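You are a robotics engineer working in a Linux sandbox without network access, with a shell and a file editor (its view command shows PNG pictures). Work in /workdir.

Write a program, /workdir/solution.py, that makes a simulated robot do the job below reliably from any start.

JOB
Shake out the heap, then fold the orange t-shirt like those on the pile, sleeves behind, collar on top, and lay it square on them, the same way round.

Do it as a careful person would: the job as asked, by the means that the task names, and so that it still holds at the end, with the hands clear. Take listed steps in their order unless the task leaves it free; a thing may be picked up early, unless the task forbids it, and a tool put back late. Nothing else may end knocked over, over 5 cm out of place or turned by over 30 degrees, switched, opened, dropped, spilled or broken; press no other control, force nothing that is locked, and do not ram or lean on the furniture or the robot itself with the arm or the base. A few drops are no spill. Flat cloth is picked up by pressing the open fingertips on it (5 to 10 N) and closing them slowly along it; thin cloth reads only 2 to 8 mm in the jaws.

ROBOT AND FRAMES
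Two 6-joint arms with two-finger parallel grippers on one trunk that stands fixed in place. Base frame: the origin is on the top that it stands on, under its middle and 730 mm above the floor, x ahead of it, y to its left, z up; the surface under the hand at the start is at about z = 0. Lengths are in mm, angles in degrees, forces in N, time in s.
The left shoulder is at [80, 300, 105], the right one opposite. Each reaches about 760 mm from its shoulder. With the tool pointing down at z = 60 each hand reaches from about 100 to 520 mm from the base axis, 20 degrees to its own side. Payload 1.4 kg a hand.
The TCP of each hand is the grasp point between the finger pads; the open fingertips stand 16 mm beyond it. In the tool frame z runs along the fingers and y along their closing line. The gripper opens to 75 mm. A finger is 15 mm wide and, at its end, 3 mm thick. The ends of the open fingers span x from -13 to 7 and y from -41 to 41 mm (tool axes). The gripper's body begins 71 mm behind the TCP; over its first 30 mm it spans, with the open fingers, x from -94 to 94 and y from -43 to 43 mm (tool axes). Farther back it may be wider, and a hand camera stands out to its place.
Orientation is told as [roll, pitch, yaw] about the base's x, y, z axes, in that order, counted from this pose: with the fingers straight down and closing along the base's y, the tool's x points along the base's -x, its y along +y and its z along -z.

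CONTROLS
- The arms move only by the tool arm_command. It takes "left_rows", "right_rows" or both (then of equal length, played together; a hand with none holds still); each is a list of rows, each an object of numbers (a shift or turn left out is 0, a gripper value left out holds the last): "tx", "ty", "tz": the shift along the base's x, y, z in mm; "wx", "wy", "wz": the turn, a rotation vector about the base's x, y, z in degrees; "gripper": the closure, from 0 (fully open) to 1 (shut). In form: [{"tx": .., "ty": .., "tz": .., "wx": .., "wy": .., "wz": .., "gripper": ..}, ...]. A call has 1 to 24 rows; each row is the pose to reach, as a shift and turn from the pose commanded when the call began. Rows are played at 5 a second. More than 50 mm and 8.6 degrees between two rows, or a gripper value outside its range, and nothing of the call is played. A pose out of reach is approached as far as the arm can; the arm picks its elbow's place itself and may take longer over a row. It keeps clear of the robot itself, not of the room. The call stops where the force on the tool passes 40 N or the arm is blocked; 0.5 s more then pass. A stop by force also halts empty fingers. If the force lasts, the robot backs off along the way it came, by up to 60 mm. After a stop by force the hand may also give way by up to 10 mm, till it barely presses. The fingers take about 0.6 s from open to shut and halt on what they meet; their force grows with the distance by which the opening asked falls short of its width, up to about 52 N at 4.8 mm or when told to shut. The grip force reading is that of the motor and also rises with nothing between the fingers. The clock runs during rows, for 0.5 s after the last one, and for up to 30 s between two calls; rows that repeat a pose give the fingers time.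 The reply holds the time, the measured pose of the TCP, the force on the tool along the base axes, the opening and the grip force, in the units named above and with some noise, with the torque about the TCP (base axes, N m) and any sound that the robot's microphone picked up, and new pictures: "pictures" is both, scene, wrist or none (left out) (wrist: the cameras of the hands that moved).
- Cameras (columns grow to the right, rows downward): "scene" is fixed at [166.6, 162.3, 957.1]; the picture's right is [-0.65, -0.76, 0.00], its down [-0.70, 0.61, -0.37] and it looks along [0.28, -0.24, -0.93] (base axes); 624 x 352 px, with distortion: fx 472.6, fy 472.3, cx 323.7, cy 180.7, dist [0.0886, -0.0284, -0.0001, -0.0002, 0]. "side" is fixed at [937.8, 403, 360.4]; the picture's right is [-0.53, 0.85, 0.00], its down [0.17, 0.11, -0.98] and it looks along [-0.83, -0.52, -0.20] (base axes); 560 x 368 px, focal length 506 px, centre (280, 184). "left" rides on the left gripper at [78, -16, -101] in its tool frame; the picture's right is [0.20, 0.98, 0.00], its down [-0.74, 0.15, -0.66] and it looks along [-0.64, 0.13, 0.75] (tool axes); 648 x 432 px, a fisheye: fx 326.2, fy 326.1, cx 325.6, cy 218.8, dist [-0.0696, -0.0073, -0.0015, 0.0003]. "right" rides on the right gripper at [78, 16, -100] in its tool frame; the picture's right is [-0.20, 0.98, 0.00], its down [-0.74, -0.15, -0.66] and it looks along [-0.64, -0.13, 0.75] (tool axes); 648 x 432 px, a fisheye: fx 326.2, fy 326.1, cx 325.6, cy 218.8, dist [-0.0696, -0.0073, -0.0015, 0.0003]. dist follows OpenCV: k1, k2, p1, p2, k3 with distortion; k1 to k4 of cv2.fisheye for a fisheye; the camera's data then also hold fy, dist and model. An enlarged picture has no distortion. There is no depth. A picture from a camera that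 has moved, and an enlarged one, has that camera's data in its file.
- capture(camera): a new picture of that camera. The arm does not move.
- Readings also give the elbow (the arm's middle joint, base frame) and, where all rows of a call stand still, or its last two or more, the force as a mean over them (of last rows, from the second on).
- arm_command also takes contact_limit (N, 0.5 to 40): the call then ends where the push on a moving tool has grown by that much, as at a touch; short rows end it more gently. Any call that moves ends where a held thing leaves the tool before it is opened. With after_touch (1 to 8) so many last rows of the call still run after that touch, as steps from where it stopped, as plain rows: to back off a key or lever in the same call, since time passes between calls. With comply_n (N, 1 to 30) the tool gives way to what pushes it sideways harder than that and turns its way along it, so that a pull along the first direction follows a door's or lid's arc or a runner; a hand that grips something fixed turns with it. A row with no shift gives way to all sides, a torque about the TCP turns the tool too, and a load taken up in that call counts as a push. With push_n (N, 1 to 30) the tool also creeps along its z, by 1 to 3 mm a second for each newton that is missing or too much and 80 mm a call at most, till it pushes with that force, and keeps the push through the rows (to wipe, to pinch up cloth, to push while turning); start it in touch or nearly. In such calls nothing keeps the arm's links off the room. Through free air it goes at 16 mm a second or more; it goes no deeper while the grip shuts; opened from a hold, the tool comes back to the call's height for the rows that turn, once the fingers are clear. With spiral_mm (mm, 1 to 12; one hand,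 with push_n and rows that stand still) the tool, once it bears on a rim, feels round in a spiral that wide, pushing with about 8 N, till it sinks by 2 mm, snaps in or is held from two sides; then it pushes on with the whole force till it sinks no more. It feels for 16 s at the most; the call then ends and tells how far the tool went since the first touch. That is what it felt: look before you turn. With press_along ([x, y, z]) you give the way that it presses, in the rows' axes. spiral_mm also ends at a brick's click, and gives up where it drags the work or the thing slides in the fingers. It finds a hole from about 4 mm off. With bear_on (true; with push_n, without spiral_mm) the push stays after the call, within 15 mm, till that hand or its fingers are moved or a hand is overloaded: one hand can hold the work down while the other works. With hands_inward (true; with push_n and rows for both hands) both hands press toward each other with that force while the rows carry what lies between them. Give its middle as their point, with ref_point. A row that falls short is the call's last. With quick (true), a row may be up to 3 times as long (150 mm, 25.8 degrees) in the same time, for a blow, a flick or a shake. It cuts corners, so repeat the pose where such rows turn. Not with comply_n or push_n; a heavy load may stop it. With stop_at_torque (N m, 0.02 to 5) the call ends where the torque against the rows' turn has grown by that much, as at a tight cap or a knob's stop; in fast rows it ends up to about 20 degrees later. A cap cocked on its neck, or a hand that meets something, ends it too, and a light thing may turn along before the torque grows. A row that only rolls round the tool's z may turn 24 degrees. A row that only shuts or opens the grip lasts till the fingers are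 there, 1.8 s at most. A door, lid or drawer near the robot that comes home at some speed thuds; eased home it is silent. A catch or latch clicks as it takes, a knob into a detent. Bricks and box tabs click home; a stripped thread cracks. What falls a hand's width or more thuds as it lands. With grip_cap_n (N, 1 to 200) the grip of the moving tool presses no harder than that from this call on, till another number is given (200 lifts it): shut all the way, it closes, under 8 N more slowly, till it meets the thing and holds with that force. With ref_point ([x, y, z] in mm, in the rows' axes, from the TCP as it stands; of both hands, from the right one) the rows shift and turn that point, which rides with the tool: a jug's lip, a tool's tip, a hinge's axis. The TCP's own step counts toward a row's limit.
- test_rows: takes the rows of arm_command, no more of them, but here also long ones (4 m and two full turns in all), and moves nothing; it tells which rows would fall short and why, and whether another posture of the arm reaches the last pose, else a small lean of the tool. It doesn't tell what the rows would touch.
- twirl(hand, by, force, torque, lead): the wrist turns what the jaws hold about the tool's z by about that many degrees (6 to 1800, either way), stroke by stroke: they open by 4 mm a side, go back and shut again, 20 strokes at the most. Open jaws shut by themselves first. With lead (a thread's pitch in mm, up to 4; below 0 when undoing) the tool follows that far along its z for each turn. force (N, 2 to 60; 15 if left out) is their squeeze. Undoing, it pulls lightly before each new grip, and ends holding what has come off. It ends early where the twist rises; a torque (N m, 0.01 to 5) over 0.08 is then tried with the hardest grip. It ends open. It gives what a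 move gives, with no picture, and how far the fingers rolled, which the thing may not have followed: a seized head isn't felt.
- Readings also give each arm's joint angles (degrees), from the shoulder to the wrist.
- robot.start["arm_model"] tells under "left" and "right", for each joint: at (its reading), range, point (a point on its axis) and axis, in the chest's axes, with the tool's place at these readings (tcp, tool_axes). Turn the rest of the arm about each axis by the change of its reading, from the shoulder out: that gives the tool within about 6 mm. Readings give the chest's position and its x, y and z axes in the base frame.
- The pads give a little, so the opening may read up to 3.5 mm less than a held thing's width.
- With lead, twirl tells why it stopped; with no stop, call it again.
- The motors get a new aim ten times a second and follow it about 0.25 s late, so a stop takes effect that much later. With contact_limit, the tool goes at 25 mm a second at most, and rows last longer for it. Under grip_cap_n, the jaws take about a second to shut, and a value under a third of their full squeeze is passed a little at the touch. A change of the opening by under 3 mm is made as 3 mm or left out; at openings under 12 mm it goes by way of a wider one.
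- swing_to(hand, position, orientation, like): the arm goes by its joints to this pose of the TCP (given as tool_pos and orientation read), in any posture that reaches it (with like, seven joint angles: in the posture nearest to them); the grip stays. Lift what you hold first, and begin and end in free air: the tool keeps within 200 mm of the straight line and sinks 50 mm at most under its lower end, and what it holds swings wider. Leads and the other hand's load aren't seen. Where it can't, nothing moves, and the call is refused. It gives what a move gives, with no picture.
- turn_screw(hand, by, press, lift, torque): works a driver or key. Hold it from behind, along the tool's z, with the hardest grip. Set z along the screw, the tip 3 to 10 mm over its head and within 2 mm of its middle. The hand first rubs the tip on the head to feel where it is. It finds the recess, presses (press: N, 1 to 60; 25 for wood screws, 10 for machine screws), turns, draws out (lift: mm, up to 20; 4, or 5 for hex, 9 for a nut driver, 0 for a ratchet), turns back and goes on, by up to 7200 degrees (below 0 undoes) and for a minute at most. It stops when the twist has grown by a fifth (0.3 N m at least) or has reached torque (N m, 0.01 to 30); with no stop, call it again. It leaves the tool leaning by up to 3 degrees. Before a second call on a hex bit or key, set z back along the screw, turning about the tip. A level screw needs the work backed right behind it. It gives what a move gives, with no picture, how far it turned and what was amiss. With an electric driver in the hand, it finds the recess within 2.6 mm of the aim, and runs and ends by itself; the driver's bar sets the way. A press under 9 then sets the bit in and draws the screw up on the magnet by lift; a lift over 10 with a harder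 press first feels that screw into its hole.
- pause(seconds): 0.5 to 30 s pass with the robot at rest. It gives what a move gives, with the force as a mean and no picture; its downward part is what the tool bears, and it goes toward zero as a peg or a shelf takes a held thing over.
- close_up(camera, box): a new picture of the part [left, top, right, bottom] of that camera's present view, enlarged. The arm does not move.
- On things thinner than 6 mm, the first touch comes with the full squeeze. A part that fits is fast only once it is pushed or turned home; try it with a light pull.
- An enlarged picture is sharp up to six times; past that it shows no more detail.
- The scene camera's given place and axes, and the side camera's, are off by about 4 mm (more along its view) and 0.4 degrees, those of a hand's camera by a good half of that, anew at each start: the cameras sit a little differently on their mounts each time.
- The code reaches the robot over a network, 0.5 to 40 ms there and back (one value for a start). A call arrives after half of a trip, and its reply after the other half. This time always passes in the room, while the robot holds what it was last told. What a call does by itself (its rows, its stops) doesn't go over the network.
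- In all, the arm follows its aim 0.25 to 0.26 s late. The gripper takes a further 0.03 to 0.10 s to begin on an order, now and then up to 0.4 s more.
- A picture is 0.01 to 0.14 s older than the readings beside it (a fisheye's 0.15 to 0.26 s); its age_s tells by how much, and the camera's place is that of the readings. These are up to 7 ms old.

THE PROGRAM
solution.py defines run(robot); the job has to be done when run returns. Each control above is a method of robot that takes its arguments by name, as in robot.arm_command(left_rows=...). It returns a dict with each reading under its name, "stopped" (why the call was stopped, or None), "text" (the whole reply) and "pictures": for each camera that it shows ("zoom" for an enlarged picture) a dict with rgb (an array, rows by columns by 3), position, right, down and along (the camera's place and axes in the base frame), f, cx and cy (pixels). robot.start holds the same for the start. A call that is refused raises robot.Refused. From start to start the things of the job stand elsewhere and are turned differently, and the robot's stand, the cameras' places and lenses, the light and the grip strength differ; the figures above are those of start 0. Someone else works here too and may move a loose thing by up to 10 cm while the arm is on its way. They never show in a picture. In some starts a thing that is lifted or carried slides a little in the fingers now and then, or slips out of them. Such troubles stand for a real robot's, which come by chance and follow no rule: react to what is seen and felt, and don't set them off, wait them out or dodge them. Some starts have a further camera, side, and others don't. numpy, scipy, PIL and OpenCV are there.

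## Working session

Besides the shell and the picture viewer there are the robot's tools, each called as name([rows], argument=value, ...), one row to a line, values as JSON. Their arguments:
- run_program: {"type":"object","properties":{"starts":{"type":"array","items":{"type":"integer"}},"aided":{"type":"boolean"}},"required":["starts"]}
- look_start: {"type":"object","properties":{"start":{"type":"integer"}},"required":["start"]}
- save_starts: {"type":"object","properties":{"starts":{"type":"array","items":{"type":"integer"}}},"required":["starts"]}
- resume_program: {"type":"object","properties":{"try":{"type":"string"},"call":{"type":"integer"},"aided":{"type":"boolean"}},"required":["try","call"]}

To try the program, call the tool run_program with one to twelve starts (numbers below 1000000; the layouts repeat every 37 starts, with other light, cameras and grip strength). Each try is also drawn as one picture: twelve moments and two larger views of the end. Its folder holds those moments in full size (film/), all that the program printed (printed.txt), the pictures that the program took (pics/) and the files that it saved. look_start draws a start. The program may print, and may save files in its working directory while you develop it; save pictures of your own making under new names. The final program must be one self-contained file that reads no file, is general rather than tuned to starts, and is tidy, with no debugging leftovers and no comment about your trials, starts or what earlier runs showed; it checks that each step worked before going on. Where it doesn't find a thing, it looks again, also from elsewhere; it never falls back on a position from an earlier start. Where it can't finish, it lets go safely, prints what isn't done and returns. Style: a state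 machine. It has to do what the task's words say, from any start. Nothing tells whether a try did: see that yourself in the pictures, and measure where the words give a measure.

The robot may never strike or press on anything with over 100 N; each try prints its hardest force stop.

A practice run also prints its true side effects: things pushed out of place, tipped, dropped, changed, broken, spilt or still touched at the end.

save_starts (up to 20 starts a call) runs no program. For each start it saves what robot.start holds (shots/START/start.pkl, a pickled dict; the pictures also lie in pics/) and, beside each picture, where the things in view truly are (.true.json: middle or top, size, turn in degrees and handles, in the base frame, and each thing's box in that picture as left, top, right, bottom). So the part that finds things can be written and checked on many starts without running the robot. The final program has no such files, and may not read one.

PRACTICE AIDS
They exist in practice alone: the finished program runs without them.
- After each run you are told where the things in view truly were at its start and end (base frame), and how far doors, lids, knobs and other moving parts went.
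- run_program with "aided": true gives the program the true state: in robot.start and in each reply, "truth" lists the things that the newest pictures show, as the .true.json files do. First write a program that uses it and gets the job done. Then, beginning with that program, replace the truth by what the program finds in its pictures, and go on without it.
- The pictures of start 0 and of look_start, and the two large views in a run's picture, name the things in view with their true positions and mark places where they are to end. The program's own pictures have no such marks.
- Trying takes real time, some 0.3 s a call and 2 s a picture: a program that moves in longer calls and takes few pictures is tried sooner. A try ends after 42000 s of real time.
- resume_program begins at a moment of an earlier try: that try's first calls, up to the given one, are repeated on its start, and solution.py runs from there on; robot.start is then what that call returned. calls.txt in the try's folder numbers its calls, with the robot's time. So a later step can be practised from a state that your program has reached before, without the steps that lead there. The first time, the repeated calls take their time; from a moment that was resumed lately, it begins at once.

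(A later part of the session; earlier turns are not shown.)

```bash
cd /workdir; cat dev/src/e_hold.py dev/src/f_spread.py
```

```text
# ---------------------------------------------------------------- pinching and carrying

FINGERTIP = np.array([-3.0, 0.0, 16.0])
HOVER = 115.0
PRESS_N = 7.0
HELD_WIDTH = 0.9
ARMS_APART = 14.0
# Where a pose is out of reach the hand gives way: it tilts away from its shoulder, and twists. Least first.
GIVES = sorted(itertools.product(range(-24, 112, 4), range(-75, 76, 15)), key=lambda g: abs(g[0]) + 3 * abs(g[1]))


@dataclass
class Stroke:
    """What one hand does: it pinches at the first point of a way, and lets go at the last."""
    way: np.ndarray             # places of the fingertips
    across: np.ndarray          # heading of the line in which the fingers close, for all points or for each
    leeway: float = 90.0        # by how much that heading may be off
    keep: np.ndarray = 1.0      # share of this deviation that stays at each point
    slant: np.ndarray = 0.0     # how far the fingers point along that heading instead of down
    opening: float = 45.0
    wipe: np.ndarray = 0.0      # shift of the opened fingers before they rise

    def stations(self):
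        """The way with its approach and retreat, and the heading, keep and slant at each of these places."""
        wiped = self.way[-1] + self.wipe
        approach = [at_height(self.way[0], max(HOVER, self.way[0, 2] + 80.0)), self.way[0] + 36.0 * UP, self.way[0]]
        retreat = [wiped, wiped + 30.0 * UP, at_height(wiped, max(HOVER, wiped[2] + 60.0))]
        values = (np.pad(np.broadcast_to(v, len(self.way)), (2, 3), "edge") for v in (self.across, self.keep, self.slant))
        return np.vstack([approach, self.way[1:], retreat]), *values


def giving_postures(arm, tips, axes):
    """Postures with the fingertips at these places, as near to these axes as may be, and how far they are off."""
    postures, off = np.full((len(tips), 6), np.nan), np.zeros(len(tips))
    facing, open_ = turn(2, arm.bearing(tips)), np.arange(len(tips))
    local = facing.transpose(0, 2, 1) @ axes
    for tilt, twist in GIVES:
        tried = facing[open_] @ (turn(1, -tilt) @ turn(2, twist)) @ local[open_]
        q = arm.joints(tips[open_] - tried @ FINGERTIP, tried)
        good = ~np.isnan(q[:, 0])
        if good.any():
            good[good] = arm.own_gap(arm.balls(q[good])) > 24.0
        postures[open_[good]], off[open_[good]], open_ = q[good], abs(tilt) + 2 * abs(twist), open_[~good]
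        if not len(open_):
            break
    return postures, off


@dataclass
class Option:
    """A way to make a stroke. Its grasp is: half turn of the wrist, deviation from the heading, sideways lean."""
    cost: float
    grasp: tuple
    postures: np.ndarray
    balls: np.ndarray
    stroke: Stroke


def cost_of(plan):
    return sum(option.cost for option in plan.values())


class Hands:
    """Plans and makes strokes, with one hand or with both in step. A plan gives the option for each hand."""

    def __init__(self, rig, table):
        self.rig, self.table = rig, table

    def leeway(self, arm, postures):
        """How far the arm keeps from itself and the mast; zero where it is out of reach or meets the room."""
        balls = arm.balls(np.nan_to_num(postures))
        over = balls[..., 9:17, 2] - BALL_RADII[9:17] - self.table.grid.sample(self.table.heights, balls[..., 9:17, :])
        return np.where(~np.isnan(postures[..., 0]) & (over.min(-1) > 0.0), arm.own_gap(balls), 0.0)

    def options(self, hand, stroke, grasp=None):
        arm, (tips, across, keep, slant) = self.rig.arms[hand], stroke.stations()
        deviations = np.arange(-(stroke.leeway // 15), stroke.leeway // 15 + 1) * 15
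        grasps = np.array([grasp] if grasp else list(itertools.product((90, -90), deviations, range(-42, 43, 7))))
        half, deviation, lean = grasps.T[..., None]
        axes = turn(2, across) @ turn(1, -slant) @ turn(2, half + keep * deviation) @ turn(1, -lean) @ FINGERS_DOWN
        costs = (grasps[:, 1] / 30.0) ** 2 + (grasps[:, 2] / 25.0) ** 2
        able = self.leeway(arm, arm.joints(tips[1:3] - axes[:, 1:3] @ FINGERTIP, axes[:, 1:3])).min(1) > 24.0
        best = np.flatnonzero(able)[np.argsort(costs[able])[:90]]
        if not len(best):
            return []
        postures, off = giving_postures(arm, np.tile(tips, (len(best), 1)), axes[best].reshape(-1, 3, 3))
        postures, off = postures.reshape(len(best), -1, 6), off.reshape(len(best), -1)
        middles = (postures[:, 1:] + postures[:, :-1]) / 2
        leeway = np.minimum(self.leeway(arm, postures).min(1), self.leeway(arm, middles).min(1))
        able = (leeway > 18.0) & (np.abs(np.nan_to_num(postures[:, 1:] - middles)).max((1, 2)) < 30.0)
        costs = costs[best] + off.mean(1) / 30.0 + (off[:, -4] / 25.0) ** 2 + np.maximum(40.0 - leeway, 0.0) / 10.0
        return [Option(costs[i], tuple(grasps[best[i]].tolist()), postures[i], arm.balls(postures[i]), stroke)
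                for i in np.flatnonzero(able)]

    def plan(self, strokes, grasps=None):
        """The best plan for these strokes with which the arms stay apart; None if there is none."""
        choices = []
        for hand, stroke in strokes.items():
            choices.append(self.options(hand, stroke, grasps and grasps[hand]))
            if not choices[-1]:
                return None
        parked = [self.rig.arms[hand].balls(PARK) for hand in HANDS if hand not in strokes]
        for chosen in sorted(itertools.product(*choices), key=lambda options: sum(o.cost for o in options)):
            parts = (slice(2, 3), slice(-4, -3), slice(None))
            if all(arms_gap(*[o.balls[part] for o in chosen], *parked).min() > ARMS_APART for part in parts):
                return dict(zip(strokes, chosen))
        return None

    def plan_either(self, *strokes):
        """The best plan for one hand to make the first of these strokes that can be made."""
        for stroke in strokes:
            plans = list(filter(None, (self.plan({hand: stroke}) for hand in HANDS)))
            if plans:
                return min(plans, key=cost_of)
        return None

    def pinch(self, plan):
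        """Press the open fingertips on the cloth and close them."""
        self.rig.travel({**dict.fromkeys(HANDS, PARK), **{h: o.postures[0] for h, o in plan.items()}},
                        {h: o.stroke.opening for h, o in plan.items()})
        self.rig.stay()
        self.advance(plan, slice(1, 2), STEADY)
        self.advance(plan, slice(2, 3), CREEP)
        self.rig.lead({h: [self.rig.arms[h].pressing(o.postures[2], PRESS_N)] for h, o in plan.items()}, CREEP)
        for share in (1.0, 0.75, 0.5, 0.25, 0.0):
            self.rig.stay(1, {h: share * o.stroke.opening for h, o in plan.items()})
        self.rig.flush()
        self.advance(plan, slice(2, 3), STEADY)

    def advance(self, plan, part, pace):
        self.rig.lead({hand: option.postures[part] for hand, option in plan.items()}, pace)

    def check_hold(self, plan):
        self.rig.flush()
        if any(self.rig.width(hand) < HELD_WIDTH for hand in plan):
            raise Setback("a hand is empty")

    def carry(self, plan, pace):
        self.check_hold(plan)
        self.advance(plan, slice(3, -3), pace)
        self.check_hold(plan)

    def let_go(self, plan):
        self.rig.stay(2, {hand: self.rig.width(hand) + 24.0 for hand in plan})
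        self.advance(plan, slice(-3, -1), GENTLE)
        self.advance(plan, slice(-1, None), STEADY)
        self.rig.flush()

    def make(self, plan, pace):
        self.pinch(plan)
        self.carry(plan, pace)
        self.let_go(plan)

    def shift_to(self, heights):
        """Queue a move of these hands straight up or down to these heights, as far as they can go."""
        paths = {}
        for hand, height in heights.items():
            arm = self.rig.arms[hand]
            p, axes = arm.pose(self.rig.aim[hand])
            tips = np.linspace(p + axes @ FINGERTIP, at_height(p + axes @ FINGERTIP, height), 9)[1:]
            postures, _ = giving_postures(arm, tips, np.array([axes] * len(tips)))
            paths[hand] = np.vstack([self.rig.aim[hand], postures[np.cumprod(self.leeway(arm, postures) > 0) > 0]])
        if paths:
            self.rig.lead(paths, STEADY)

    def set_down(self):
        """From any state: lower what a hand still holds, open, and rise."""
        places = {hand: self.rig.place(hand) for hand in HANDS}
        holding = [hand for hand in HANDS if self.rig.opening[hand] == 0 and self.rig.width(hand) >= HELD_WIDTH]
        self.shift_to({h: min(places[h][2], self.table.grid.sample(self.table.heights, places[h]) + 30.0) for h in holding})
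        self.rig.stay(3, dict.fromkeys(HANDS, 40.0))
        self.shift_to(dict.fromkeys([h for h in HANDS if h in holding or places[h][2] < HOVER], HOVER + 20.0))
        self.rig.flush()


# ---------------------------------------------------------------- shaking out

SHAKE_HEIGHT, HANG_HEIGHT = 490.0, 425.0


def dense(keys, count):
    """A table with `count` rows on each of its legs."""
    return between(keys, np.arange(count * (len(keys) - 1) + 1) / count)


@dataclass
class Lane:
    """A strip of table along which the hanging shirt is drawn toward the robot."""
    end: np.ndarray
    bearing: float
    run: float

    def place(self, hand, span, out, z):
        along = heading(self.bearing)
        return at_height(self.end + np.multiply.outer(out, along) + NOMINAL[hand].side * span / 2 * left_of(along), z)


def find_lanes(table, span, shape):
    """Lanes, best first, for cloth held by this span; shape lists (out, aside, weight) of where it will lie."""
    ends = Grid([[90.0, -390.0], [330.0, 390.0]], 0.0, 15.0).points.reshape(-1, 2)
    ends, bearings = np.repeat(ends, 13, 0), np.tile(np.linspace(-48, 48, 13), len(ends))
    along, aside = heading(bearings), heading(bearings + 90)
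    spots = ends[:, None] + shape[:, :1] * along[:, None] + shape[:, 1:2] * aside[:, None]
    costs = (np.maximum(25.0 - table.grid.sample(table.room, spots), 0.0) / 25.0) ** 2 @ shape[:, 2]
    runs = np.full(len(ends), 450.0)
    for arm in NOMINAL.values():
        hand = ends + arm.side * span / 2 * aside
        offset = hand - arm.foot[:2]
        plate = norm(np.maximum(np.abs(offset) - [36.0, 100.0], 0.0))
        cramped = [150 - norm(offset), 45 - plate, 135 - norm(hand), 30 - table.grid.sample(table.room, hand)]
        edge = ends[:, None] + np.linspace(-135, 135, 7)[:, None] * aside[:, None]
        cramped += [150 - norm(edge - arm.foot[:2]).min(1), 140 - norm(edge).min(1)]
        costs += (np.maximum(cramped, 0.0) ** 2).sum(0) / 50.0
        runs = np.minimum(runs, np.sqrt(np.maximum(665.0 ** 2 - (offset * aside).sum(1) ** 2, 0)) - (offset * along).sum(1))
        far = ends + shape[:, 0].max() * along + arm.side * 130.0 * aside
        costs += (np.maximum(norm(far - arm.foot[:2]) - 500.0, 0.0) / 70.0) ** 2
    costs += ((450.0 - runs) / 40.0) ** 2 + (bearings / 60.0) ** 2
    for _ in range(4):
        i = costs.argmin()
        yield Lane(ends[i], bearings[i], runs[i])
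        costs[(norm(ends - ends[i]) < 25) & (np.abs(bearings - bearings[i]) < 20)] = np.inf


def lay_down(lane, hand, span):
    share = np.linspace(1.0, 0.0, 9)
    return lane.place(hand, span, lane.run * share, 10.0 + (HANG_HEIGHT - 10.0) * share ** 1.25)


def plan_spread(hands, points, span, shape):
    """A plan to take the shirt at two points (left hand, right hand), lift it over a lane and lay it along it."""
    facing = angle(points[0] - points[1]) - 90.0
    for lane in find_lanes(hands.table, span, shape):
        strokes = {}
        for hand, point in zip(HANDS, points):
            # The line between the hands turns about its middle, so that the cloth is not pulled on the way.
            share = np.linspace(0.0, 1.0, 7)
            across = facing + wrap(lane.bearing - facing) * share
            middles = between([np.mean(points, 0), lane.place(hand, 0.0, 0.6 * lane.run, 0.0)[:2]], share)
            aside = NOMINAL[hand].side * (norm(points[0] - points[1]) / 2 - 8.0 * share[:, None]) * heading(across + 90)
            lift = at_height(middles + aside, 70.0 + (SHAKE_HEIGHT - 70.0) * share ** 0.7)
            way = np.vstack([at_height(point, 0.0), lift, lay_down(lane, hand, span)])
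            strokes[hand] = Stroke(way, np.pad(across, (1, 9), "edge"), keep=np.pad(1 - share, (1, 9), "edge"),
                                   wipe=at_height(-20.0 * heading(lane.bearing), 0.0))
        plan = hands.plan(strokes)
        if plan:
            return plan, lane
    return None


def spread(hands, plan, lane, span=None):
    """Lift the shirt, draw it taut (to span, if that is known), shake it and lay it down."""
    rig, grasps = hands.rig, {hand: option.grasp for hand, option in plan.items()}

    def onward(ways):
        strokes = {h: replace(o.stroke, way=np.vstack([o.stroke.way[:8], ways(h)])) for h, o in plan.items()}
        strokes = {h: replace(s, across=s.across[:len(s.way)], keep=s.keep[:len(s.way)]) for h, s in strokes.items()}
        return hands.plan(strokes, grasps)

    def aloft(width, moves, pace):
        further = onward(lambda hand: [lane.place(hand, width, 0.6 * lane.run + out, SHAKE_HEIGHT + up) for out, up in moves])
        for i in range(len(moves) if further else 0):
            hands.advance(further, slice(10 + i, 11 + i), pace)
        return further

    hands.pinch(plan)
    hands.advance(plan, slice(3, 4), STEADY)
    hands.advance(plan, slice(4, 10), 70.0)
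    hands.check_hold(plan)
    width = norm(plan["left"].stroke.way[7] - plan["right"].stroke.way[7])
    while True:
        lag = norm(np.subtract(*(rig.arms[h].pose(rig.aim[h])[0] for h in HANDS))) - norm(rig.place("left") - rig.place("right"))
        if lag > 20.0 or width >= (span or 520.0) or not aloft(min(width + 36.0, span or 520.0), [(0, 0)], STEADY):
            break
        width = min(width + 36.0, span or 520.0)
        hands.check_hold(plan)
    width -= 2.0 * max(lag - 8.0, 0.0)
    aloft(width, [(-50, -80), (40, 0), (-50, -80), (40, 0)], FLICK)
    for shift, narrowing in itertools.product((0.0, 30.0, 60.0), (0.0, 30.0)):
        moved = replace(lane, end=lane.end + shift * heading(lane.bearing), run=lane.run - 1.5 * shift)
        further = onward(lambda hand: lay_down(moved, hand, width - narrowing))
        if further:
            break
    plan = further or plan
    hands.advance(plan, slice(10, 11), 70.0)
    hands.advance(plan, slice(11, -3), STEADY)
    hands.check_hold(plan)
    hands.let_go(plan)


def plan_fetch(hands, hand, point, lane):
    """A plan to lift the shirt by one point and draw it across the lane, where both hands reach it."""
    middle = min(0.45 * lane.run, 170.0)
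    keys = [at_height(point, 0.0), at_height(point + [40.0, 0.0], 260.0), lane.place(hand, -200.0, middle, SHAKE_HEIGHT),
            lane.place(hand, 300.0, middle, 25.0)]
    way = dense(keys, 6)
    return hands.plan({hand: Stroke(way, np.unwrap(NOMINAL[hand].bearing(way), period=360.0) + 90.0)})
```

```bash
cd /workdir; cat dev/src/g_shirt.py dev/e6.py dev/hook.py dev/build.py
```

```text
# ---------------------------------------------------------------- the shirt as seen

def mirrored(half):
    """A line that runs from the right side to the left, given by its left half."""
    half = np.array(half, float)
    return np.vstack([half[:0:-1] * [1.0, -1.0], half])


class Pattern:
    """A stretch of outline, with the cloth on its left, as points on and beside it and their depths in the cloth."""

    def __init__(self, corners, margin=3.0):
        lengths = np.r_[0.0, np.cumsum(norm(np.diff(corners, axis=0)))]
        line = between(corners, np.interp(np.linspace(0, lengths[-1], 60), lengths, np.arange(len(corners))))
        inward = left_of(unit(np.gradient(line, axis=0)))
        self.points = np.vstack([line - margin * inward, line + 3.0 * inward])
        self.depths = np.repeat([-margin, 3.0], len(line))
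        self.turn_step = np.degrees(1.0 / norm(line).mean())


# The flat shirt, counted from the middle of its hem toward the collar.
LENGTH, HALF_WIDTH = 420.0, 152.0
ARMPIT, CUFF_LOW, CUFF_TOP, SHOULDER = np.array([[254.0, HALF_WIDTH], [242.0, 184.0], [312.0, 240.0], [385.0, 138.0]])
HEM_END = Pattern(mirrored([[0, 0], [0, HALF_WIDTH - 3], [130, HALF_WIDTH]])[::-1], 20.0)
COLLAR_END = Pattern(mirrored([[0, 0], [2, 30], [13, 53], [-7, 90]]))


class Sight:
    """The outline of a thing of one colour on a level at height z."""

    def __init__(self, eyes, views, around, z, colour=is_orange):
        self.views, self.grid = views, Grid(around, 150.0, 2.0)
        self.mosaic = Mosaic(eyes, views, self.grid, z)
        self.outline = self.grid.outline(opened(closed(self.mosaic.mask(colour), 3), 1))
        if self.outline is None or len(self.outline) < 120:
            raise Setback("a shirt is not where it was")
        self.mask = self.grid.fill(self.outline)
        self.depth = depth_in(self.mask, self.grid.step)
        self.points = self.grid.points[self.mask]
        self.area = len(self.points) * self.grid.step ** 2
        self.whole = self.grid.sample(depth_in(np.pad(self.mosaic.seen[1:-1, 1:-1], 1), 2.0), self.outline)
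        self.whole = (self.whole < 4).sum() < 30

    def within(self, tip, radius=36.0):
        """A place for a pinch: the middle of the cloth near a point of the outline."""
        return self.points[norm(self.points - tip) < radius].mean(0)

    def nearest(self, point):
        return self.outline[norm(self.outline - point).argmin()]

    def find(self, pattern, near=None):
        """The frame in which a pattern fits the outline best, anywhere or near a given frame, and the misfit."""
        def misfits(poses):
            spots = poses[..., None, :2] + pattern.points @ turn(2, -poses[..., 2])[..., :2, :2]
            return np.sqrt(np.minimum((self.grid.sample(self.depth, spots) - pattern.depths) ** 2, 900.0).mean(-1))

        if near is None:
            origins, bearings = self.outline[::5], np.arange(0.0, 360.0, 6.0)
        else:
            origins, bearings = Grid(near.origin, 54.0, 6.0).points.reshape(-1, 2), near.bearing + np.arange(-24, 25, 6)
        poses = np.c_[np.repeat(origins, len(bearings), 0), np.tile(bearings, len(origins))]
        poses = poses[np.argsort(misfits(poses))[:24]]
        moves = np.array(list(itertools.product((0, -1, 1, -2, 2), repeat=3))) * [1.0, 1.0, pattern.turn_step]
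        for step in (3.0, 2.0, 1.0, 0.5):
            poses = poses + step * moves[misfits(poses[:, None] + step * moves).argmin(1)]
        best = poses[misfits(poses).argmin()]
        return Frame(best[:2], wrap(best[2])), misfits(best)

    def printed(self):
        """Where the light print of the shirt's front shows."""
        tint, inner = self.mosaic.tint, self.depth > 8.0
        light = (tint[..., 1] > np.median(tint[inner][:, 1]) + 0.35) & ~is_orange(tint - [0.04, 0.0, 0.0])
        return self.grid.points[light & inner]


def look_at_shirt(eyes, around, z=3.0, count=3):
    around = np.asarray(around, float)[:, :2]
    views = []
    for _ in range(3):
        grid = Grid(around, 30.0, 50.0)
        near = depth_in(grid.fill(cv2.convexHull(around.astype(np.float32))[:, 0]), grid.step) > -30
        views += eyes.look(grid.points[near], count, z)
        sight = Sight(eyes, views, around, z)
        if sight.whole:
            break
        around, count = sight.outline + 40.0 * unit(sight.outline - sight.points.mean(0)), 2
    return sight


HEAPISH = np.array([[0, 150, 1], [0, -150, 1], [120, 170, 1], [120, -170, 1], [250, 130, 1], [250, -130, 1], [340, 60, .5], [340, -60, .5], [150, 0, 2]], float)
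def shape_of(sleeve):
    return np.array([[u, v, 1.5] for u in (0, 100, 200, 300, 385) for v in (-150, 0, 150)] + [[sleeve + d, v, 0.25] for d in (-30, 30) for v in (-225, 225)], float)
def setup(robot):
    rig = Rig(robot); eyes = Eyes(rig); views = []
    for h in HANDS:
        views += eyes.survey(h); log('CAL', h, calibrate(rig, h, views), rig.arms[h].errors)
    eyes.learn_colours(views); table = Table(); m = table.update(eyes, views)
    pickle.dump(dict(start=dict(robot.start), views=pack(views), truth=dict(robot.truth), errors=errors_of(rig), colour=eyes.table_colour, table={k: v for k, v in table.__dict__.items() if k != 'grid'}), open('survey.pkl', 'wb'))
    return rig, eyes, table, table.grid.outline((m.share(is_orange) > 0.6) & (table.inland > 0))
def printed(s):
    t = s.mosaic.tint; inner = depth_in(s.mask, 2) > 8
    return int(((t[..., 1] > np.median(t[..., 1][inner]) + 0.4) & inner).sum()) * 4
def arc(a, b, h, z1=12.0):
    s = np.linspace(0, np.pi, 8)
    return at_height(a + np.outer((1 - np.cos(s)) / 2 * 0.6 + 0.4 * s / np.pi, b - a), h * np.sin(s) + z1 * s / np.pi)
def run(robot):
    robot = Spy(robot); var = int(robot.start['pictures']['scene']['position'][2] * 10)
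    try: main(robot, var)
    except Exception: log(traceback.format_exc())
def main(robot, var):
    rig, eyes, table, around = setup(robot); hands = Hands(rig, table); last = None; held = None; flat = False
    log('VARIANT', var % 3, var // 3 % 2)
    for it in range(9):
        s = look_at_shirt(eyes, around); T = robot.truth['orange t-shirt']; C = np.array(T['own_corners'])[:, :2]; neck = np.array(T['neck'][:2])
        front = printed(s) > 300; hem = C[:2].mean(0); ax = unit(neck - hem); cand = []; depth = depth_in(s.mask, 2)
        if T['lies_open'] > 0.8 and not front and held in ('hem', 'sh') and norm(neck - hem) > 350 and norm(C[0] - C[1]) > 270: flat = True; break
        if (s.grid.sample(depth, C[:2]) < 14).all() and norm(C[0] - C[1]) > 180:
            cand.append((3, 'hem', [s.within(s.nearest(c)) for c in C[:2]], 270., shape_of(300)))
        if T['lies_open'] > 0.66 and norm(neck - hem) > 330:
            P = [neck - 32 * ax + k * 125 * left_of(ax) for k in (1, -1)]; P = [s.within(s.nearest(p + 25 * ax), 40) for p in P]
            cand.append((2.9, 'sh', P, norm(P[0] - P[1]) + 10, shape_of(80)))
        hull = cv2.approxPolyDP(cv2.convexHull(s.outline.astype('f4')), 22, True)[:, 0].astype(float)
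        if last is None:
            for a, b in itertools.combinations(hull, 2): cand.append((norm(a - b) / 500, 'tips', [s.within(a), s.within(b)], None, HEAPISH))
        else:
            lane, ends, fresh = last; lobe = s.within(s.outline[(s.outline @ heading(lane.bearing)).argmax()])
            for i, e in enumerate(ends): cand.append((1 + (i == fresh), 'lobe', [lobe, s.within(s.outline[(s.outline @ unit(e - s.points.mean(0)) - 0.5 * norm(s.outline - e)).argmax()])], None, HEAPISH))
        opts = []
        for sc, kind, P, span, shape in cand:
            for o in (1, -1):
                Q = P[::o]; facing = angle(Q[0] - Q[1]) - 90; flips = (s.points.mean(0) - Q[0]) @ heading(facing) < 0
                if abs(wrap(facing)) < 125 and norm(Q[0] - Q[1]) > 110 and all(110 < norm(q - NOMINAL[h].foot[:2]) < 660 for h, q in zip(HANDS, Q)):
                    opts.append((sc + (0.5 * (flips == front) + 0.2 * flips if span else 0) - abs(wrap(facing)) / 1000, kind, Q, span, shape, o))
        done = False; t0 = time.process_time()
        try:
            for sc, kind, Q, span, shape, o in sorted(opts, key=lambda x: -x[0])[:6]:
                r = plan_spread(hands, np.array(Q), span or max(380., norm(Q[0] - Q[1])), shape)
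                log('PLAN', kind, R0(Q), r and (r[1], [(o.grasp, round(o.cost, 1)) for o in r[0].values()]), 'cpu %.1f' % (time.process_time() - t0))
                if r:
                    save_sight(robot, eyes, s, kind + ' front' * front, Q); done = True; lane = r[1]; held = None; last = None
                    around = [lane.place(h, 460, u, 0) for h in HANDS for u in (0, 390)]
                    spread(hands, *r, span); held = kind
                    last = (lane, [rig.place(h)[:2] for h in HANDS], (0 if o == 1 else 1) if kind == 'lobe' else -1); break
            if not done:
                lane = next(find_lanes(table, 380., HEAPISH)); last = held = None
                for tip in sorted(hull, key=lambda p: -norm(p - s.points.mean(0))):
                    p = s.within(tip); h = min(HANDS, key=lambda h: abs(norm(p - NOMINAL[h].foot[:2]) - 300)); plan = plan_fetch(hands, h, p, lane)
                    if plan: break
                save_sight(robot, eyes, s, 'fetch', [p]); around = [lane.place(h, 460, u, 0) for h in HANDS for u in (50, 290)]; hands.make(plan, 70.)
        except Setback as e:
            log('SETBACK', e); hands.set_down(); around = np.vstack([np.array(around)[:, :2], s.outline])
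    if not flat: return save_sight(robot, eyes, look_at_shirt(eyes, around), 'gave up')
    sl = 25.0 * (var // 3 % 2)
    for side in (1, -1):
        for what in (('hem', 'sleeve'), ('sleeve', 'hem'), ('mid', 'sleeve'))[var % 3] + ('any',):
            out = side * left_of(ax); u = (s.outline - hem) @ ax; v = (s.outline - hem) @ out
            sel = dict(hem=abs(u - 25) < 4, sleeve=u > 220, mid=abs(u - 150) < 4, any=(u > 20) & (u < 370))[what]
            i = np.flatnonzero(sel)[v[sel].argmax()]
            if v[i] < 104: continue
            a = s.outline[i] - 14 * out; r = v[i] - 14 - 90; b = a - (2 * r - 6) * out
            st = Stroke(arc(a, b, 0.75 * r + 5), angle(-out), 40., slant=np.linspace(sl, -sl, 8), opening=40., wipe=at_height(-25 * out, 0.))
            plans = [p for p in (hands.plan({h: st}) for h in HANDS) if p] or [p for p in (hands.plan({h: replace(st, slant=0., leeway=90.)}) for h in HANDS) if p]
            save_sight(robot, eyes, s, 'tuck %s sl%d' % (what, sl), [a, b], [[hem + 90 * out, hem + 90 * out + 400 * ax]])
            if not plans: log('NO PLAN'); continue
            plan = min(plans, key=lambda p: sum(o.cost for o in p.values())); log('TUCK', what, [(h, o.grasp) for h, o in plan.items()])
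            try: hands.make(plan, GENTLE)
            except Setback as e: log('SETBACK', e); hands.set_down()
            s = look_at_shirt(eyes, s.outline)
    save_sight(robot, eyes, s, 'end')

# ======== DEV HOOKS
import builtins, pickle, time, traceback, os
LOG = open('log.txt', 'w')
np.set_printoptions(precision=1, suppress=True, linewidth=220, legacy='1.25')
def log(*a): builtins.print(*a, file=LOG, flush=True)
def R0(x): return np.round(np.asarray(x, float)).astype(int).tolist()
class Spy:
    def __init__(s, robot):
        s.r = robot; s.start = robot.start; s.Refused = robot.Refused; s.n = 0; s.t = robot.start['time_s']; s.t0 = time.time(); s.truth = {}; s.note(robot.start)
    def note(s, r):
        for t in r.get('truth', []) or []: s.truth[t['name']] = t
    def __getattr__(s, name):
        def call(**kw):
            r = getattr(s.r, name)(**kw); s.n += 1; s.note(r)
            if name == 'arm_command':
                odd = [l for l in r['text'].split('\n') if not l.startswith(('left_', 'right_', 'chest', 'time_s')) and 'joints allow' not in l]
                log('  #%d t=%.1f (+%.1f, %d rows, real %.0f)' % (s.n, r['time_s'], r['time_s'] - s.t, len(kw.get('left_rows') or kw.get('right_rows')), time.time() - s.t0),
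                    *['%s %s F%s w%.1f' % (h[0], R0(r[h + '_tool_pos']), R0(r[h + '_contact_force']), r[h + '_width']) for h in HANDS], ('STOPPED %s' % r['stopped']) if r['stopped'] else '', ('ODD %s' % odd) if odd else '')
            s.t = r.get('time_s', s.t)
            return r
        return call
def pack(views): return [(v.hand, cv2.imencode('.jpg', v.rgb[..., ::-1], [1, 97, cv2.IMWRITE_JPEG_SAMPLING_FACTOR, cv2.IMWRITE_JPEG_SAMPLING_FACTOR_444])[1], v.joints) for v in views]
def top(im): return np.ascontiguousarray(np.swapaxes(im, 0, 1)[::-1, ::-1, ::-1]).clip(0, 255).astype('u1')
def errors_of(rig): return {h: a.errors for h, a in rig.arms.items()}
NLOOK = [0]
def save_sight(robot, eyes, sight, tag='', marks=(), lines=()):
    n = NLOOK[0]; NLOOK[0] += 1; t = robot.truth.get('orange t-shirt')
    log('LOOK', n, tag, 'call', robot.n, 'area %.0f' % sight.area, t and {k: R0(t[k]) if k != 'lies_open' else t[k] for k in ('own_corners', 'neck', 'top_z', 'lies_open') if k in t})
    pickle.dump(dict(views=pack(sight.views), outline=sight.outline, truth=dict(robot.truth), errors=errors_of(eyes.rig), colour=eyes.table_colour, tag=tag, call=robot.n), open('look%02d.pkl' % n, 'wb'))
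    im = (np.exp(sight.mosaic.tint) * [140, 168, 146] * sight.mosaic.seen[..., None]).clip(0, 255).astype('u1')
    for l in lines: cv2.polylines(im, [(sight.grid.cells(l) * 8).astype('i4')], False, (255, 255, 255), 1, 16, 3)
    for i, m in enumerate(marks): cv2.circle(im, tuple(sight.grid.cells(m).astype(int).tolist()), 4, ((0, 0, 255), (0, 255, 0), (0, 0, 0))[min(i, 2)], -1)
    c = sight.grid.cells((sight.outline.min(0) + sight.outline.max(0)) / 2); im = top(cv2.getRectSubPix(im, (300, 300), tuple(np.round(c) + .5)))
    cv2.putText(im, tag, (3, 294), 0, 0.42, (0, 0, 0), 1, 16); cv2.imwrite('v%02d.jpg' % n, im, [1, 93])
def resumed(robot):
    import zlib, base64
    S = pickle.loads(zlib.decompress(base64.b85decode(STATE)))
    robot.start = dict(robot.start, pictures=S['pictures']); robot.truth = {**S['truth'], **robot.truth}
    rig = Rig(robot); rig.cameras = {h: Camera(dict(S['pose'], pictures=S['pictures']), h) for h in HANDS}; rig.arms = {h: Arm(h, np.array(e)) for h, e in S['errors'].items()}; eyes = Eyes(rig); eyes.table_colour = {h: np.array(c) for h, c in S['colour'].items()}
    rig.opening = {h: 0.0 if rig.width(h) < 15 else rig.width(h) for h in HANDS}
    table = Table(); table.__dict__.update({k: np.frombuffer(v, 'i2').reshape(table.grid.shape).astype(bool if k == 'bare' else float) for k, v in S['table'].items()})
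    return rig, eyes, table, Hands(rig, table)
NSNAP = [0]
def snap(robot, cams=('scene', 'side')):
    for c in cams:
        try: cv2.imwrite('p%02d_%s.jpg' % (NSNAP[0], c), robot.capture(camera=c)['pictures'][c]['rgb'][..., ::-1])
        except Exception: pass
    NSNAP[0] += 1
def brief(plan): return plan and [(h, o.grasp, round(o.cost, 1)) for h, o in plan.items()]
"""build.py EXPERIMENT [RUN whose survey is embedded]"""
import sys,glob,pickle,zlib,base64,numpy as np
src=''.join(open(f).read() for f in sorted(glob.glob('/workdir/dev/src/*.py')))
if len(sys.argv)>1: src+=open('/workdir/dev/hook.py').read()+''.join(open(f'/workdir/dev/{e}.py').read() for e in sys.argv[1].split(','))
if len(sys.argv)>2:
    S=pickle.load(open(f'/workdir/runs/{sys.argv[2]}/survey.pkl','rb')); L=lambda v:np.asarray(v).tolist()
    D=dict(pictures={h:{k:L(v) for k,v in S['start']['pictures'][h].items() if k!='rgb'} for h in('left','right')},truth=S['truth'],pose={k:L(v) for k,v in S['start'].items() if k.endswith(('tool_pos','orientation'))},errors={h:L(e) for h,e in S['errors'].items()},colour={h:L(e) for h,e in S['colour'].items()},
        table={k:np.clip(v,-200,200).astype('i2').tobytes() for k,v in S['table'].items()})
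    src+='STATE = %r\n'%base64.b85encode(zlib.compress(pickle.dumps(D,4),9))
open('/workdir/solution.py','w').write(src.rstrip('\n')+'\n')
```

```bash
cd /workdir; cat dev/fl.py dev/f1.py dev/f3.py; cat dev/ld.py dev/sh.sh dev/tres.py dev/tfake.py
```

```text
def shape_of(sleeve):
    return np.array([[u, v, 1.5] for u in (0, 100, 200, 300, 385) for v in (-150, 0, 150)] + [[sleeve + d, v, 0.25] for d in (-30, 30) for v in (-225, 225)], float)
def arc(a, b, h, z0=2.0, z1=12.0, n=9):
    s = np.linspace(0, np.pi, n)
    return at_height(a + np.outer((1 - np.cos(s)) / 2 * 0.7 + 0.3 * s / np.pi, b - a), h * np.sin(s) + z0 + (z1 - z0) * s / np.pi)
def body_of(s, near=None):
    hem, m = s.find(HEM_END, near); col, k = s.find(COLLAR_END, Frame(hem.place([LENGTH - 10, 0]), hem.bearing))
    log('BODY', hem, 'm %.1f k %.1f' % (m, k), R0(hem.local(col.origin)), round(wrap(col.bearing - hem.bearing)))
    return Frame(hem.origin, angle(col.origin - hem.origin)), norm(col.origin - hem.origin)
def pile_truth(robot):
    p = robot.truth['folded blue t-shirt']; return Frame(np.array(p['centre'][:2]), wrap(p['yaw'] + 90))
def run(robot):
    robot = Spy(robot)
    try: main(robot, *resumed(robot))
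    except Exception: log(traceback.format_exc())
def strip_of(s, guess):
    col, k = s.find(COLLAR_END, Frame(guess.place([LENGTH - 15, 0]), guess.bearing)); f = Frame(col.origin, guess.bearing)
    for _ in range(2):
        u, v = f.local(s.points).T; f = Frame(col.origin, angle(s.points[(u > -200) & (u < -60)].mean(0) - s.points[(u < -200) & (u > -360)].mean(0)))
    u, v = f.local(s.points).T; f = Frame(f.place([np.percentile(u, 1) - 4, v.mean()]), f.bearing)
    log('STRIP', f, R0(f.local(col.origin)), k); return f, f.local(col.origin)[0]
def end_at(s, f, v, way):
    L = f.local(s.outline); sel = abs(L[:, 1] - v) < 4; return s.outline[sel][(way * L[sel, 0]).argmax()]
def both(hands, strokes):
    plans = [p for p in (hands.plan(dict(zip(HANDS, strokes[::o]))) for o in (1, -1)) if p]
    return min(plans, key=cost_of) if plans else None
def box(f, a, b): return f.place([[a, b], [a, -b], [-a, -b], [-a, b]])
def final(robot, eyes, pile):
    s = look_at_shirt(eyes, box(pile, 130, 110), 62.); save_sight(robot, eyes, s, 'final', lines=[box(pile, 114.5, 94.5)[[0, 1, 2, 3, 0]]]); snap(robot)
    for i, v in enumerate(s.views[:2]): cv2.imwrite('p9%d.jpg' % i, v.rgb[..., ::-1])
    return s
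def carry_snap(robot, hands, plan, cuts, pace):
    hands.pinch(plan)
    for a, b in zip([3] + cuts, cuts + [-3]):
        hands.advance(plan, slice(a, b), pace); hands.check_hold(plan); snap(robot, ('side',))
    hands.let_go(plan)
def layfold(robot, hands, eyes, s, f, pile, z, cuts=[18]):
    sts = []; ax = heading(f.bearing)
    for v in (72, -72):
        a = end_at(s, f, v, 1) - 8 * ax; sh = np.linspace(0, 1, 6)[1:, None]
        lift = at_height(a - 230 * sh ** 1.3 * ax, 4 + (430 + z) * sh[:, 0])
        K = np.array([[-70, 440], [-10, 395], [55, 340], [115, 285], [110, 255], [50, 220], [-20, 170], [-70, 120], [-95, 72]], float) + [18, z - 50]
        lay = at_height(pile.place(np.c_[K[:, 0], 0 * K[:, 0] + v]), K[:, 1]); over = np.linspace(lift[-1], lay[0] + 40 * UP, 4)[1:]
        sts.append(Stroke(np.vstack([at_height(a, 3.), lift, over, lay]), np.r_[[f.bearing] * 6, np.linspace(f.bearing, pile.bearing, 3), [pile.bearing] * 9], 30., slant=np.r_[[0] * 6, [40] * 12], opening=45., keep=np.r_[np.linspace(1, 0, 6), [0] * 12], wipe=at_height(-25 * heading(pile.bearing), 5.)))
    plan = both(hands, sts); log(brief(plan)); hands.make(plan, GENTLE * 1.4)
def packet_of(s, guess):
    (c, _, a) = cv2.minAreaRect(s.outline.astype('f4')); return Frame(np.array(c), guess.bearing + wrap(a - guess.bearing, 90))
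def main(robot, rig, eyes, table, hands):
    s = look_at_shirt(eyes, [[20, -146], [114, 112], [450, 100], [480, -200]]); hem, m = s.find(HEM_END)
    Q = np.array([s.within(s.nearest(hem.place([-5, k * 160])), 32) for k in (1, -1)])
    r = plan_spread(hands, Q, 275., shape_of(280)); log(r and (r[1], brief(r[0]))); save_sight(robot, eyes, s, 'hem', Q)
    if r:
        spread(hands, *r, 275.); s = look_at_shirt(eyes, [r[1].place(h, 460, u, 0) for h in HANDS for u in (0, 400)])
    body, length = body_of(s)
    def do(st, tag, lines=()):
        plan = hands.plan_either(st, replace(st, slant=0., leeway=90.)); log(tag, brief(plan)); save_sight(robot, eyes, s, tag, st.way[[0, -1]], lines)
        if plan:
            try: hands.make(plan, GENTLE)
            except Setback as e: log('SETBACK', e); hands.set_down()
        return look_at_shirt(eyes, s.outline)
    for side in (1, -1):
        L = body.local(s.outline) * [1, side]; d = heading(125.); sel = L[:, 0] > length - 200
        tip = L[sel][(L[sel] @ heading(105.)).argmax()]; a = s.within(body.place(tip * [1, side]), 30)
        b = body.place(((CUFF_LOW + 2 * CUFF_TOP) / 3 - 10 * d + [length - LENGTH, 0]) * [1, side])
        if norm(a - b) > 15: s = do(Stroke(arc(a, b, 20., n=5), angle(b - a), wipe=at_height(10 * unit(b - a), 0.)), 'pull')
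    body, length = body_of(s, body); FOLD = 92.
    for side in (1, -1):
        for what in ('hem', 'sleeve', 'any'):
            u, v = (body.local(s.outline) * [1, side]).T; out = side * left_of(heading(body.bearing))
            sel = dict(hem=abs(u - 28) < 4, sleeve=u > 220, any=(u > 20) & (u < 390))[what]; i = np.flatnonzero(sel)[v[sel].argmax()]
            if v[i] < FOLD + 14: continue
            a = s.outline[i] - 10 * out; r = v[i] - 10 - FOLD; b = a - (2 * r - 6) * out
            s = do(Stroke(arc(a, b, 0.8 * r), angle(-out), 30., slant=np.linspace(20, -25, 9), opening=40., wipe=at_height(-25 * out, 0.)), what, [body.place([[0, side * FOLD], [420, side * FOLD]])])
    save_sight(robot, eyes, s, 'end', lines=[body.place([[0, k * FOLD], [420, k * FOLD]]) for k in (1, -1)])
def main(robot, rig, eyes, table, hands):
    g = Frame(np.array([155., -165.]), 18.); s = look_at_shirt(eyes, g.place([[0, 100], [0, -100], [420, 100], [420, -100]]), 6.); f, length = strip_of(s, g); ax = heading(f.bearing)
    f = Frame(f.place([0, -10]), f.bearing); pile = pile_truth(robot); pile = Frame(pile.origin, wrap(pile.bearing + 180)); sts = []
    for v in (72, -72):
        a = end_at(s, f, v, 1) - 8 * ax; sh = np.linspace(0, 1, 6)[1:, None]
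        lift = at_height(a - 230 * sh ** 1.3 * ax, 4 + 480 * sh[:, 0])
        K = np.array([[-70, 440], [-10, 395], [55, 340], [115, 285], [110, 255], [50, 220], [-20, 170], [-70, 120], [-95, 72]], float)
        lay = at_height(pile.place(np.c_[K[:, 0], 0 * K[:, 0] + v]), K[:, 1]); over = np.linspace(lift[-1], lay[0] + 40 * UP, 4)[1:]
        way = np.vstack([at_height(a, 3.), lift, over, lay])
        sts.append(Stroke(way, np.r_[[f.bearing] * 6, np.linspace(f.bearing, pile.bearing, 3), [pile.bearing] * 9], 30., slant=np.r_[[0] * 6, [40] * 12], opening=45., keep=np.r_[np.linspace(1, 0, 6), [0] * 12], wipe=at_height(-25 * heading(pile.bearing), 5.)))
    plan = both(hands, sts); log(brief(plan)); save_sight(robot, eyes, s, 'carry', [st.way[0] for st in sts])
    carry_snap(robot, hands, plan, [8, 11, 13, 15, 18], GENTLE * 1.4); final(robot, eyes, pile)
import glob,pickle,sys,time,json
sys.path.insert(0,'/workdir/dev')
exec(compile(''.join(open(f).read() for f in sorted(glob.glob('/workdir/dev/src/*.py'))),'src','exec'))
from fake import Fake
from mk import mont
np.set_printoptions(precision=1,suppress=True,linewidth=200)
def R0(x): return np.round(np.asarray(x, float)).astype(int).tolist()
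def unpack(vs): return [View(h,cv2.imdecode(b,1)[...,::-1].copy(),j) for h,b,j in vs]
def rig_of(start):
    f=Fake(globals()); f.start=start; return Rig(f)
def top(im): return np.ascontiguousarray(np.swapaxes(im,0,1)[::-1,::-1,::-1]).clip(0,255).astype('u1')
def rect(t): return np.array(t['centre'][:2])+np.array([[1,1],[1,-1],[-1,-1],[-1,1]])*t['size'][:2]/2@turn(2,t['yaw'])[:2,:2].T
def truth0(s):
    T={}
    for f in glob.glob(f'/workdir/shots/{s%37}/pics/*.true.json'):
        for t in json.load(open(f))['things']: T[t['name']]=t
    return T
def show(tint): return top(np.exp(tint)*[140,168,146])
_S={}
def load(run,n,z=3.0):
    """the Sight of a saved look, and the saved data"""
    import os
    D=pickle.load(open(f'/workdir/runs/{run}/look{n:02d}.pkl','rb'))
    if run not in _S:
        f=f'/workdir/runs/{run}/survey.pkl'
        S=pickle.load(open(f if os.path.exists(f) else glob.glob('/workdir/runs/*_start'+run.split('start')[1].split('_')[0]+'/survey.pkl')[-1],'rb')); _S[run]=rig_of(S['start'])
    rig=_S[run]; rig.arms={h:Arm(h,e) for h,e in D['errors'].items()}
    eyes=Eyes.__new__(Eyes); eyes.rig=rig; eyes.table_colour=D['colour']; D['eyes']=eyes
    return Sight(eyes,unpack(D['views']),D['outline'],z),D
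def hands_of(run):
    S=pickle.load(open(f'/workdir/runs/{run}/survey.pkl','rb'))
    rig=rig_of(S['start']); rig.arms={h:Arm(h,e) for h,e in S['errors'].items()}; tb=Table(); tb.__dict__.update(S['table']); return Hands(rig,tb)
#!/bin/bash
# sh.sh [RUN]: log and pictures of a run (default: the last)
cd /workdir; r=runs/${1:-$(ls runs | tail -1)}; echo $r
grep -E -v '^  #' $r/log.txt | sed -e "s/{'own_corners'.*'top_z'//" | cut -c1-200; grep -E 'STOPPED|ODD' $r/log.txt | cut -c1-300 | head -3; grep '^  #' $r/log.txt | tail -1 | cut -c1-60
python3 dev/mk.py ${2:-6} ${3:-300} $(ls $r/v*.jpg $r/p*.jpg 2>/dev/null)
"""dry run of a resumed experiment: tres.py RUN LOOK"""
import sys,os; sys.path.insert(0,'/workdir/dev'); from fake import *
os.makedirs('/tmp/w',exist_ok=True); os.chdir('/tmp/w'); exec(compile(open('/workdir/solution.py').read(),'/workdir/solution.py','exec'))
def rect(t): return np.array(t['centre'][:2])+np.array([[1,1],[1,-1],[-1,-1],[-1,1]])*t['size'][:2]/2@turn(2,t['yaw'])[:2,:2].T
s=int(sys.argv[1].split('start')[1].split('_')[0])%37; f=Painter(globals(),s,[]); T={t['name']:t for t in f.start['truth']}
D=pickle.load(open(f'/workdir/runs/{sys.argv[1]}/look{int(sys.argv[2]):02d}.pkl','rb')); shirt=D['outline']; f.errors=D['errors']
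f.polys=[([[-150,420],[650,420],[650,-800],[-150,-800]],(140,168,146)),(rect(T['linen board']),(120,95,70)),(rect(T['folded blue t-shirt']),(60,90,140)),(shirt,(170,90,55))]
run(f); print(''.join(l[:200]+'\n' for l in open('log.txt').read().split('\n') if not l.startswith(('  #','LOOK'))))
import sys,os; sys.path.insert(0,'/workdir/dev'); from fake import *
os.chdir('/tmp/w'); exec(compile(open('/workdir/solution.py').read(),'/workdir/solution.py','exec'))
def rect(t): return np.array(t['centre'][:2])+np.array([[1,1],[1,-1],[-1,-1],[-1,1]])*t['size'][:2]/2@turn(2,t['yaw'])[:2,:2].T
s=int(sys.argv[1]); f=Painter(globals(),s,[]); T={t['name']:t for t in f.start['truth']}; o=T['orange t-shirt']; shirt=np.array(o['corners'])[:,:2]
if len(sys.argv)>2:
    H=np.array([[0,150],[245,145],[225,195],[320,235],[375,150],[400,55],[390,0]],float); shirt=np.vstack([H,H[::-1]*[1,-1]])+[130,-250]
    o.update(own_corners=[[130,-100,0],[130,-400,0],[450,-15,0],[450,-485,0]],neck=[520,-250,0],lies_open=1)
f.polys=[([[-150,420],[650,420],[650,-800],[-150,-800]],(140,168,146)),(rect(T['linen board']),(120,95,70)),(rect(T['folded blue t-shirt']),(60,90,140)),(rect(T['small wash basket']),(170,150,100)),(shirt,(170,90,55))]
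run(f)
```

```bash
cd /workdir; cat dev/fake.py; ls runs; ls runs/016_start31; cat shots/0/pics/*scene.true.json | head -c 3500
```

```text
"""kinematic stand-in for the robot (no cloth), to catch errors before a real run"""
import pickle, numpy as np
from scipy.spatial.transform import Rotation
class Fake:
    class Refused(Exception): pass
    def __init__(s, S, start=0):
        s.S=S; s.start=pickle.load(open(f'/workdir/shots/{start}/start.pkl','rb')); s.r=dict(s.start); s.cmd={h:S['read_pose'](s.start,h) for h in S['HANDS']}
        import json,glob
        s.start['truth']=json.load(open(glob.glob(f'/workdir/shots/{start}/pics/*scene.true.json')[0]))['things']
    def arm_command(s, quick=False, pictures=None, **kw):
        S=s.S; r=dict(s.r); r['stopped']=None; r['text']=''
        for h in S['HANDS']:
            rows=kw.get(h+'_rows')
            if not rows: continue
            p0,a0=s.cmd[h]; pl,al=p0,a0
            for w in rows:
                p=p0+[w['tx'],w['ty'],w['tz']]; a=Rotation.from_rotvec([w['wx'],w['wy'],w['wz']],degrees=True).as_matrix()@a0
                assert np.linalg.norm(p-pl)<150 and np.degrees(Rotation.from_matrix(a@al.T).magnitude())<25.8 and 0<=w['gripper']<=1
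                q=S['NOMINAL'][h].joints(p,a); assert not np.isnan(q).any(),(h,p); pl,al=p,a
            s.cmd[h]=p,a; r[h+'_tool_pos']=p.tolist(); r[h+'_orientation']=Rotation.from_matrix(a@S['FINGERS_DOWN']).as_euler('xyz',degrees=True).tolist()
            r[h+'_joint angles']=np.insert(q,2,0).tolist(); r[h+'_width']=max(5,75*(1-w['gripper'])); n=len(rows)
        r['time_s']=s.r['time_s']+0.5+0.2*n; s.r=r; return r
    def capture(s,camera): return s.r
    def test_rows(s,**kw): return {'text':''}
import cv2
class Painter(Fake):
    """renders a flat picture of the table for the hand cameras"""
    def __init__(s,S,start,polys):
        super().__init__(S,start); s.g=S['Grid']([[-700,-1000],[1000,1000]],0,2.); s.polys=polys; s.cams={h:S['Camera'](s.start,h) for h in S['HANDS']}
        s.rays={h:c.rays(np.moveaxis(np.indices((432,648))[::-1],0,-1).astype(float)) for h,c in s.cams.items()}
    def capture(s,camera):
        S=s.S; im=np.zeros(s.g.shape+(3,),'u1'); im[:]=(180,160,120)
        for p,c in s.polys+[([[24,y-100],[96,y-100],[96,y+100],[24,y+100]],(50,50,55)) for y in(300,-300)]: im[s.g.fill(np.array(p,float))]=c
        o,a=s.cams[camera].place(S['Arm'](camera,getattr(s,'errors',{}).get(camera,np.zeros(15))),S['read_joints'](s.r,camera)); w=s.rays[camera]@a.T; P=o+w*(o[2]/np.maximum(-w[...,2:],1e-3))
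        return dict(s.r,pictures={camera:dict(rgb=cv2.remap(im,s.g.cells(P).astype('f4'),None,1))})
003_start0
004_start14
004_start15
004_start31
004_start8
005_start12
005_start14
005_start15
005_start16
005_start28
005_start31
005_start36
005_start8
007_start16
007_start28
007_start31
007_start8
008_start12
008_start20
008_start25
008_start3
008_start31
008_start33
008_start4
008_start6
009_start20
009_start25
009_start3
009_start33
009_start4
009_start6
010_start0
010_start1
010_start12
010_start2
010_start20
010_start25
010_start3
010_start31
010_start33
010_start4
010_start6
010_start8
011_start31
012_start31
013_start31
014_start31
015_start31
016_start31
017_start31
018_start31
calls.txt
film
film.png
log.txt
look00.pkl
look01.pkl
p00_side.jpg
p01_side.jpg
p02_side.jpg
p03_side.jpg
p04_side.jpg
p05_side.jpg
p06_scene.jpg
p06_side.jpg
p90.jpg
p91.jpg
pics
printed.txt
solution.py
v00.jpg
v01.jpg
{"time_s": 0.0, "things": [{"name": "orange t-shirt", "centre": [396.0, -240.0, 32.0], "corners": [[277.0, -244.0, 12.0], [417.0, -336.0, 13.0], [495.0, -244.0, 35.0], [373.0, -130.0, 30.0]], "top_z": 102.0, "own_corners": [[386.0, -284.0, 2.0], [380.0, -221.0, 1.0], [374.0, -143.0, 1.0], [458.0, -262.0, 1.0]], "lies_open": 0.2, "neck": [379.0, -210.0, 51.0], "box": [351, 112, 437, 204]}, {"name": "folded blue t-shirt", "centre": [431.0, 169.0, 39.0], "size": [189.0, 229.0, 21.0], "yaw": 108.0, "tilt": 0, "foot_top_z": [29.0, 50.0], "box": [167, 203, 295, 331]}, {"name": "folded white t-shirt", "centre": [429.0, 171.0, 18.0], "size": [189.0, 229.0, 21.0], "yaw": 105.0, "tilt": 0, "foot_top_z": [6.0, 30.0], "box": [171, 272, 290, 334]}, {"name": "linen board", "centre": [431.0, 175.0, 4.0], "size": [230.0, 270.0, 8.0], "yaw": 107.0, "tilt": 0, "foot_top_z": [0.0, 8.0], "box":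 [169, 190, 320, 359]}, {"name": "small wash basket", "centre": [172.0, -657.0, 33.0], "size": [260.0, 280.0, 66.0], "yaw": 94.0, "tilt": 0, "foot_top_z": [0.0, 66.0], "box": [516, 30, 655, 189]}]}
```

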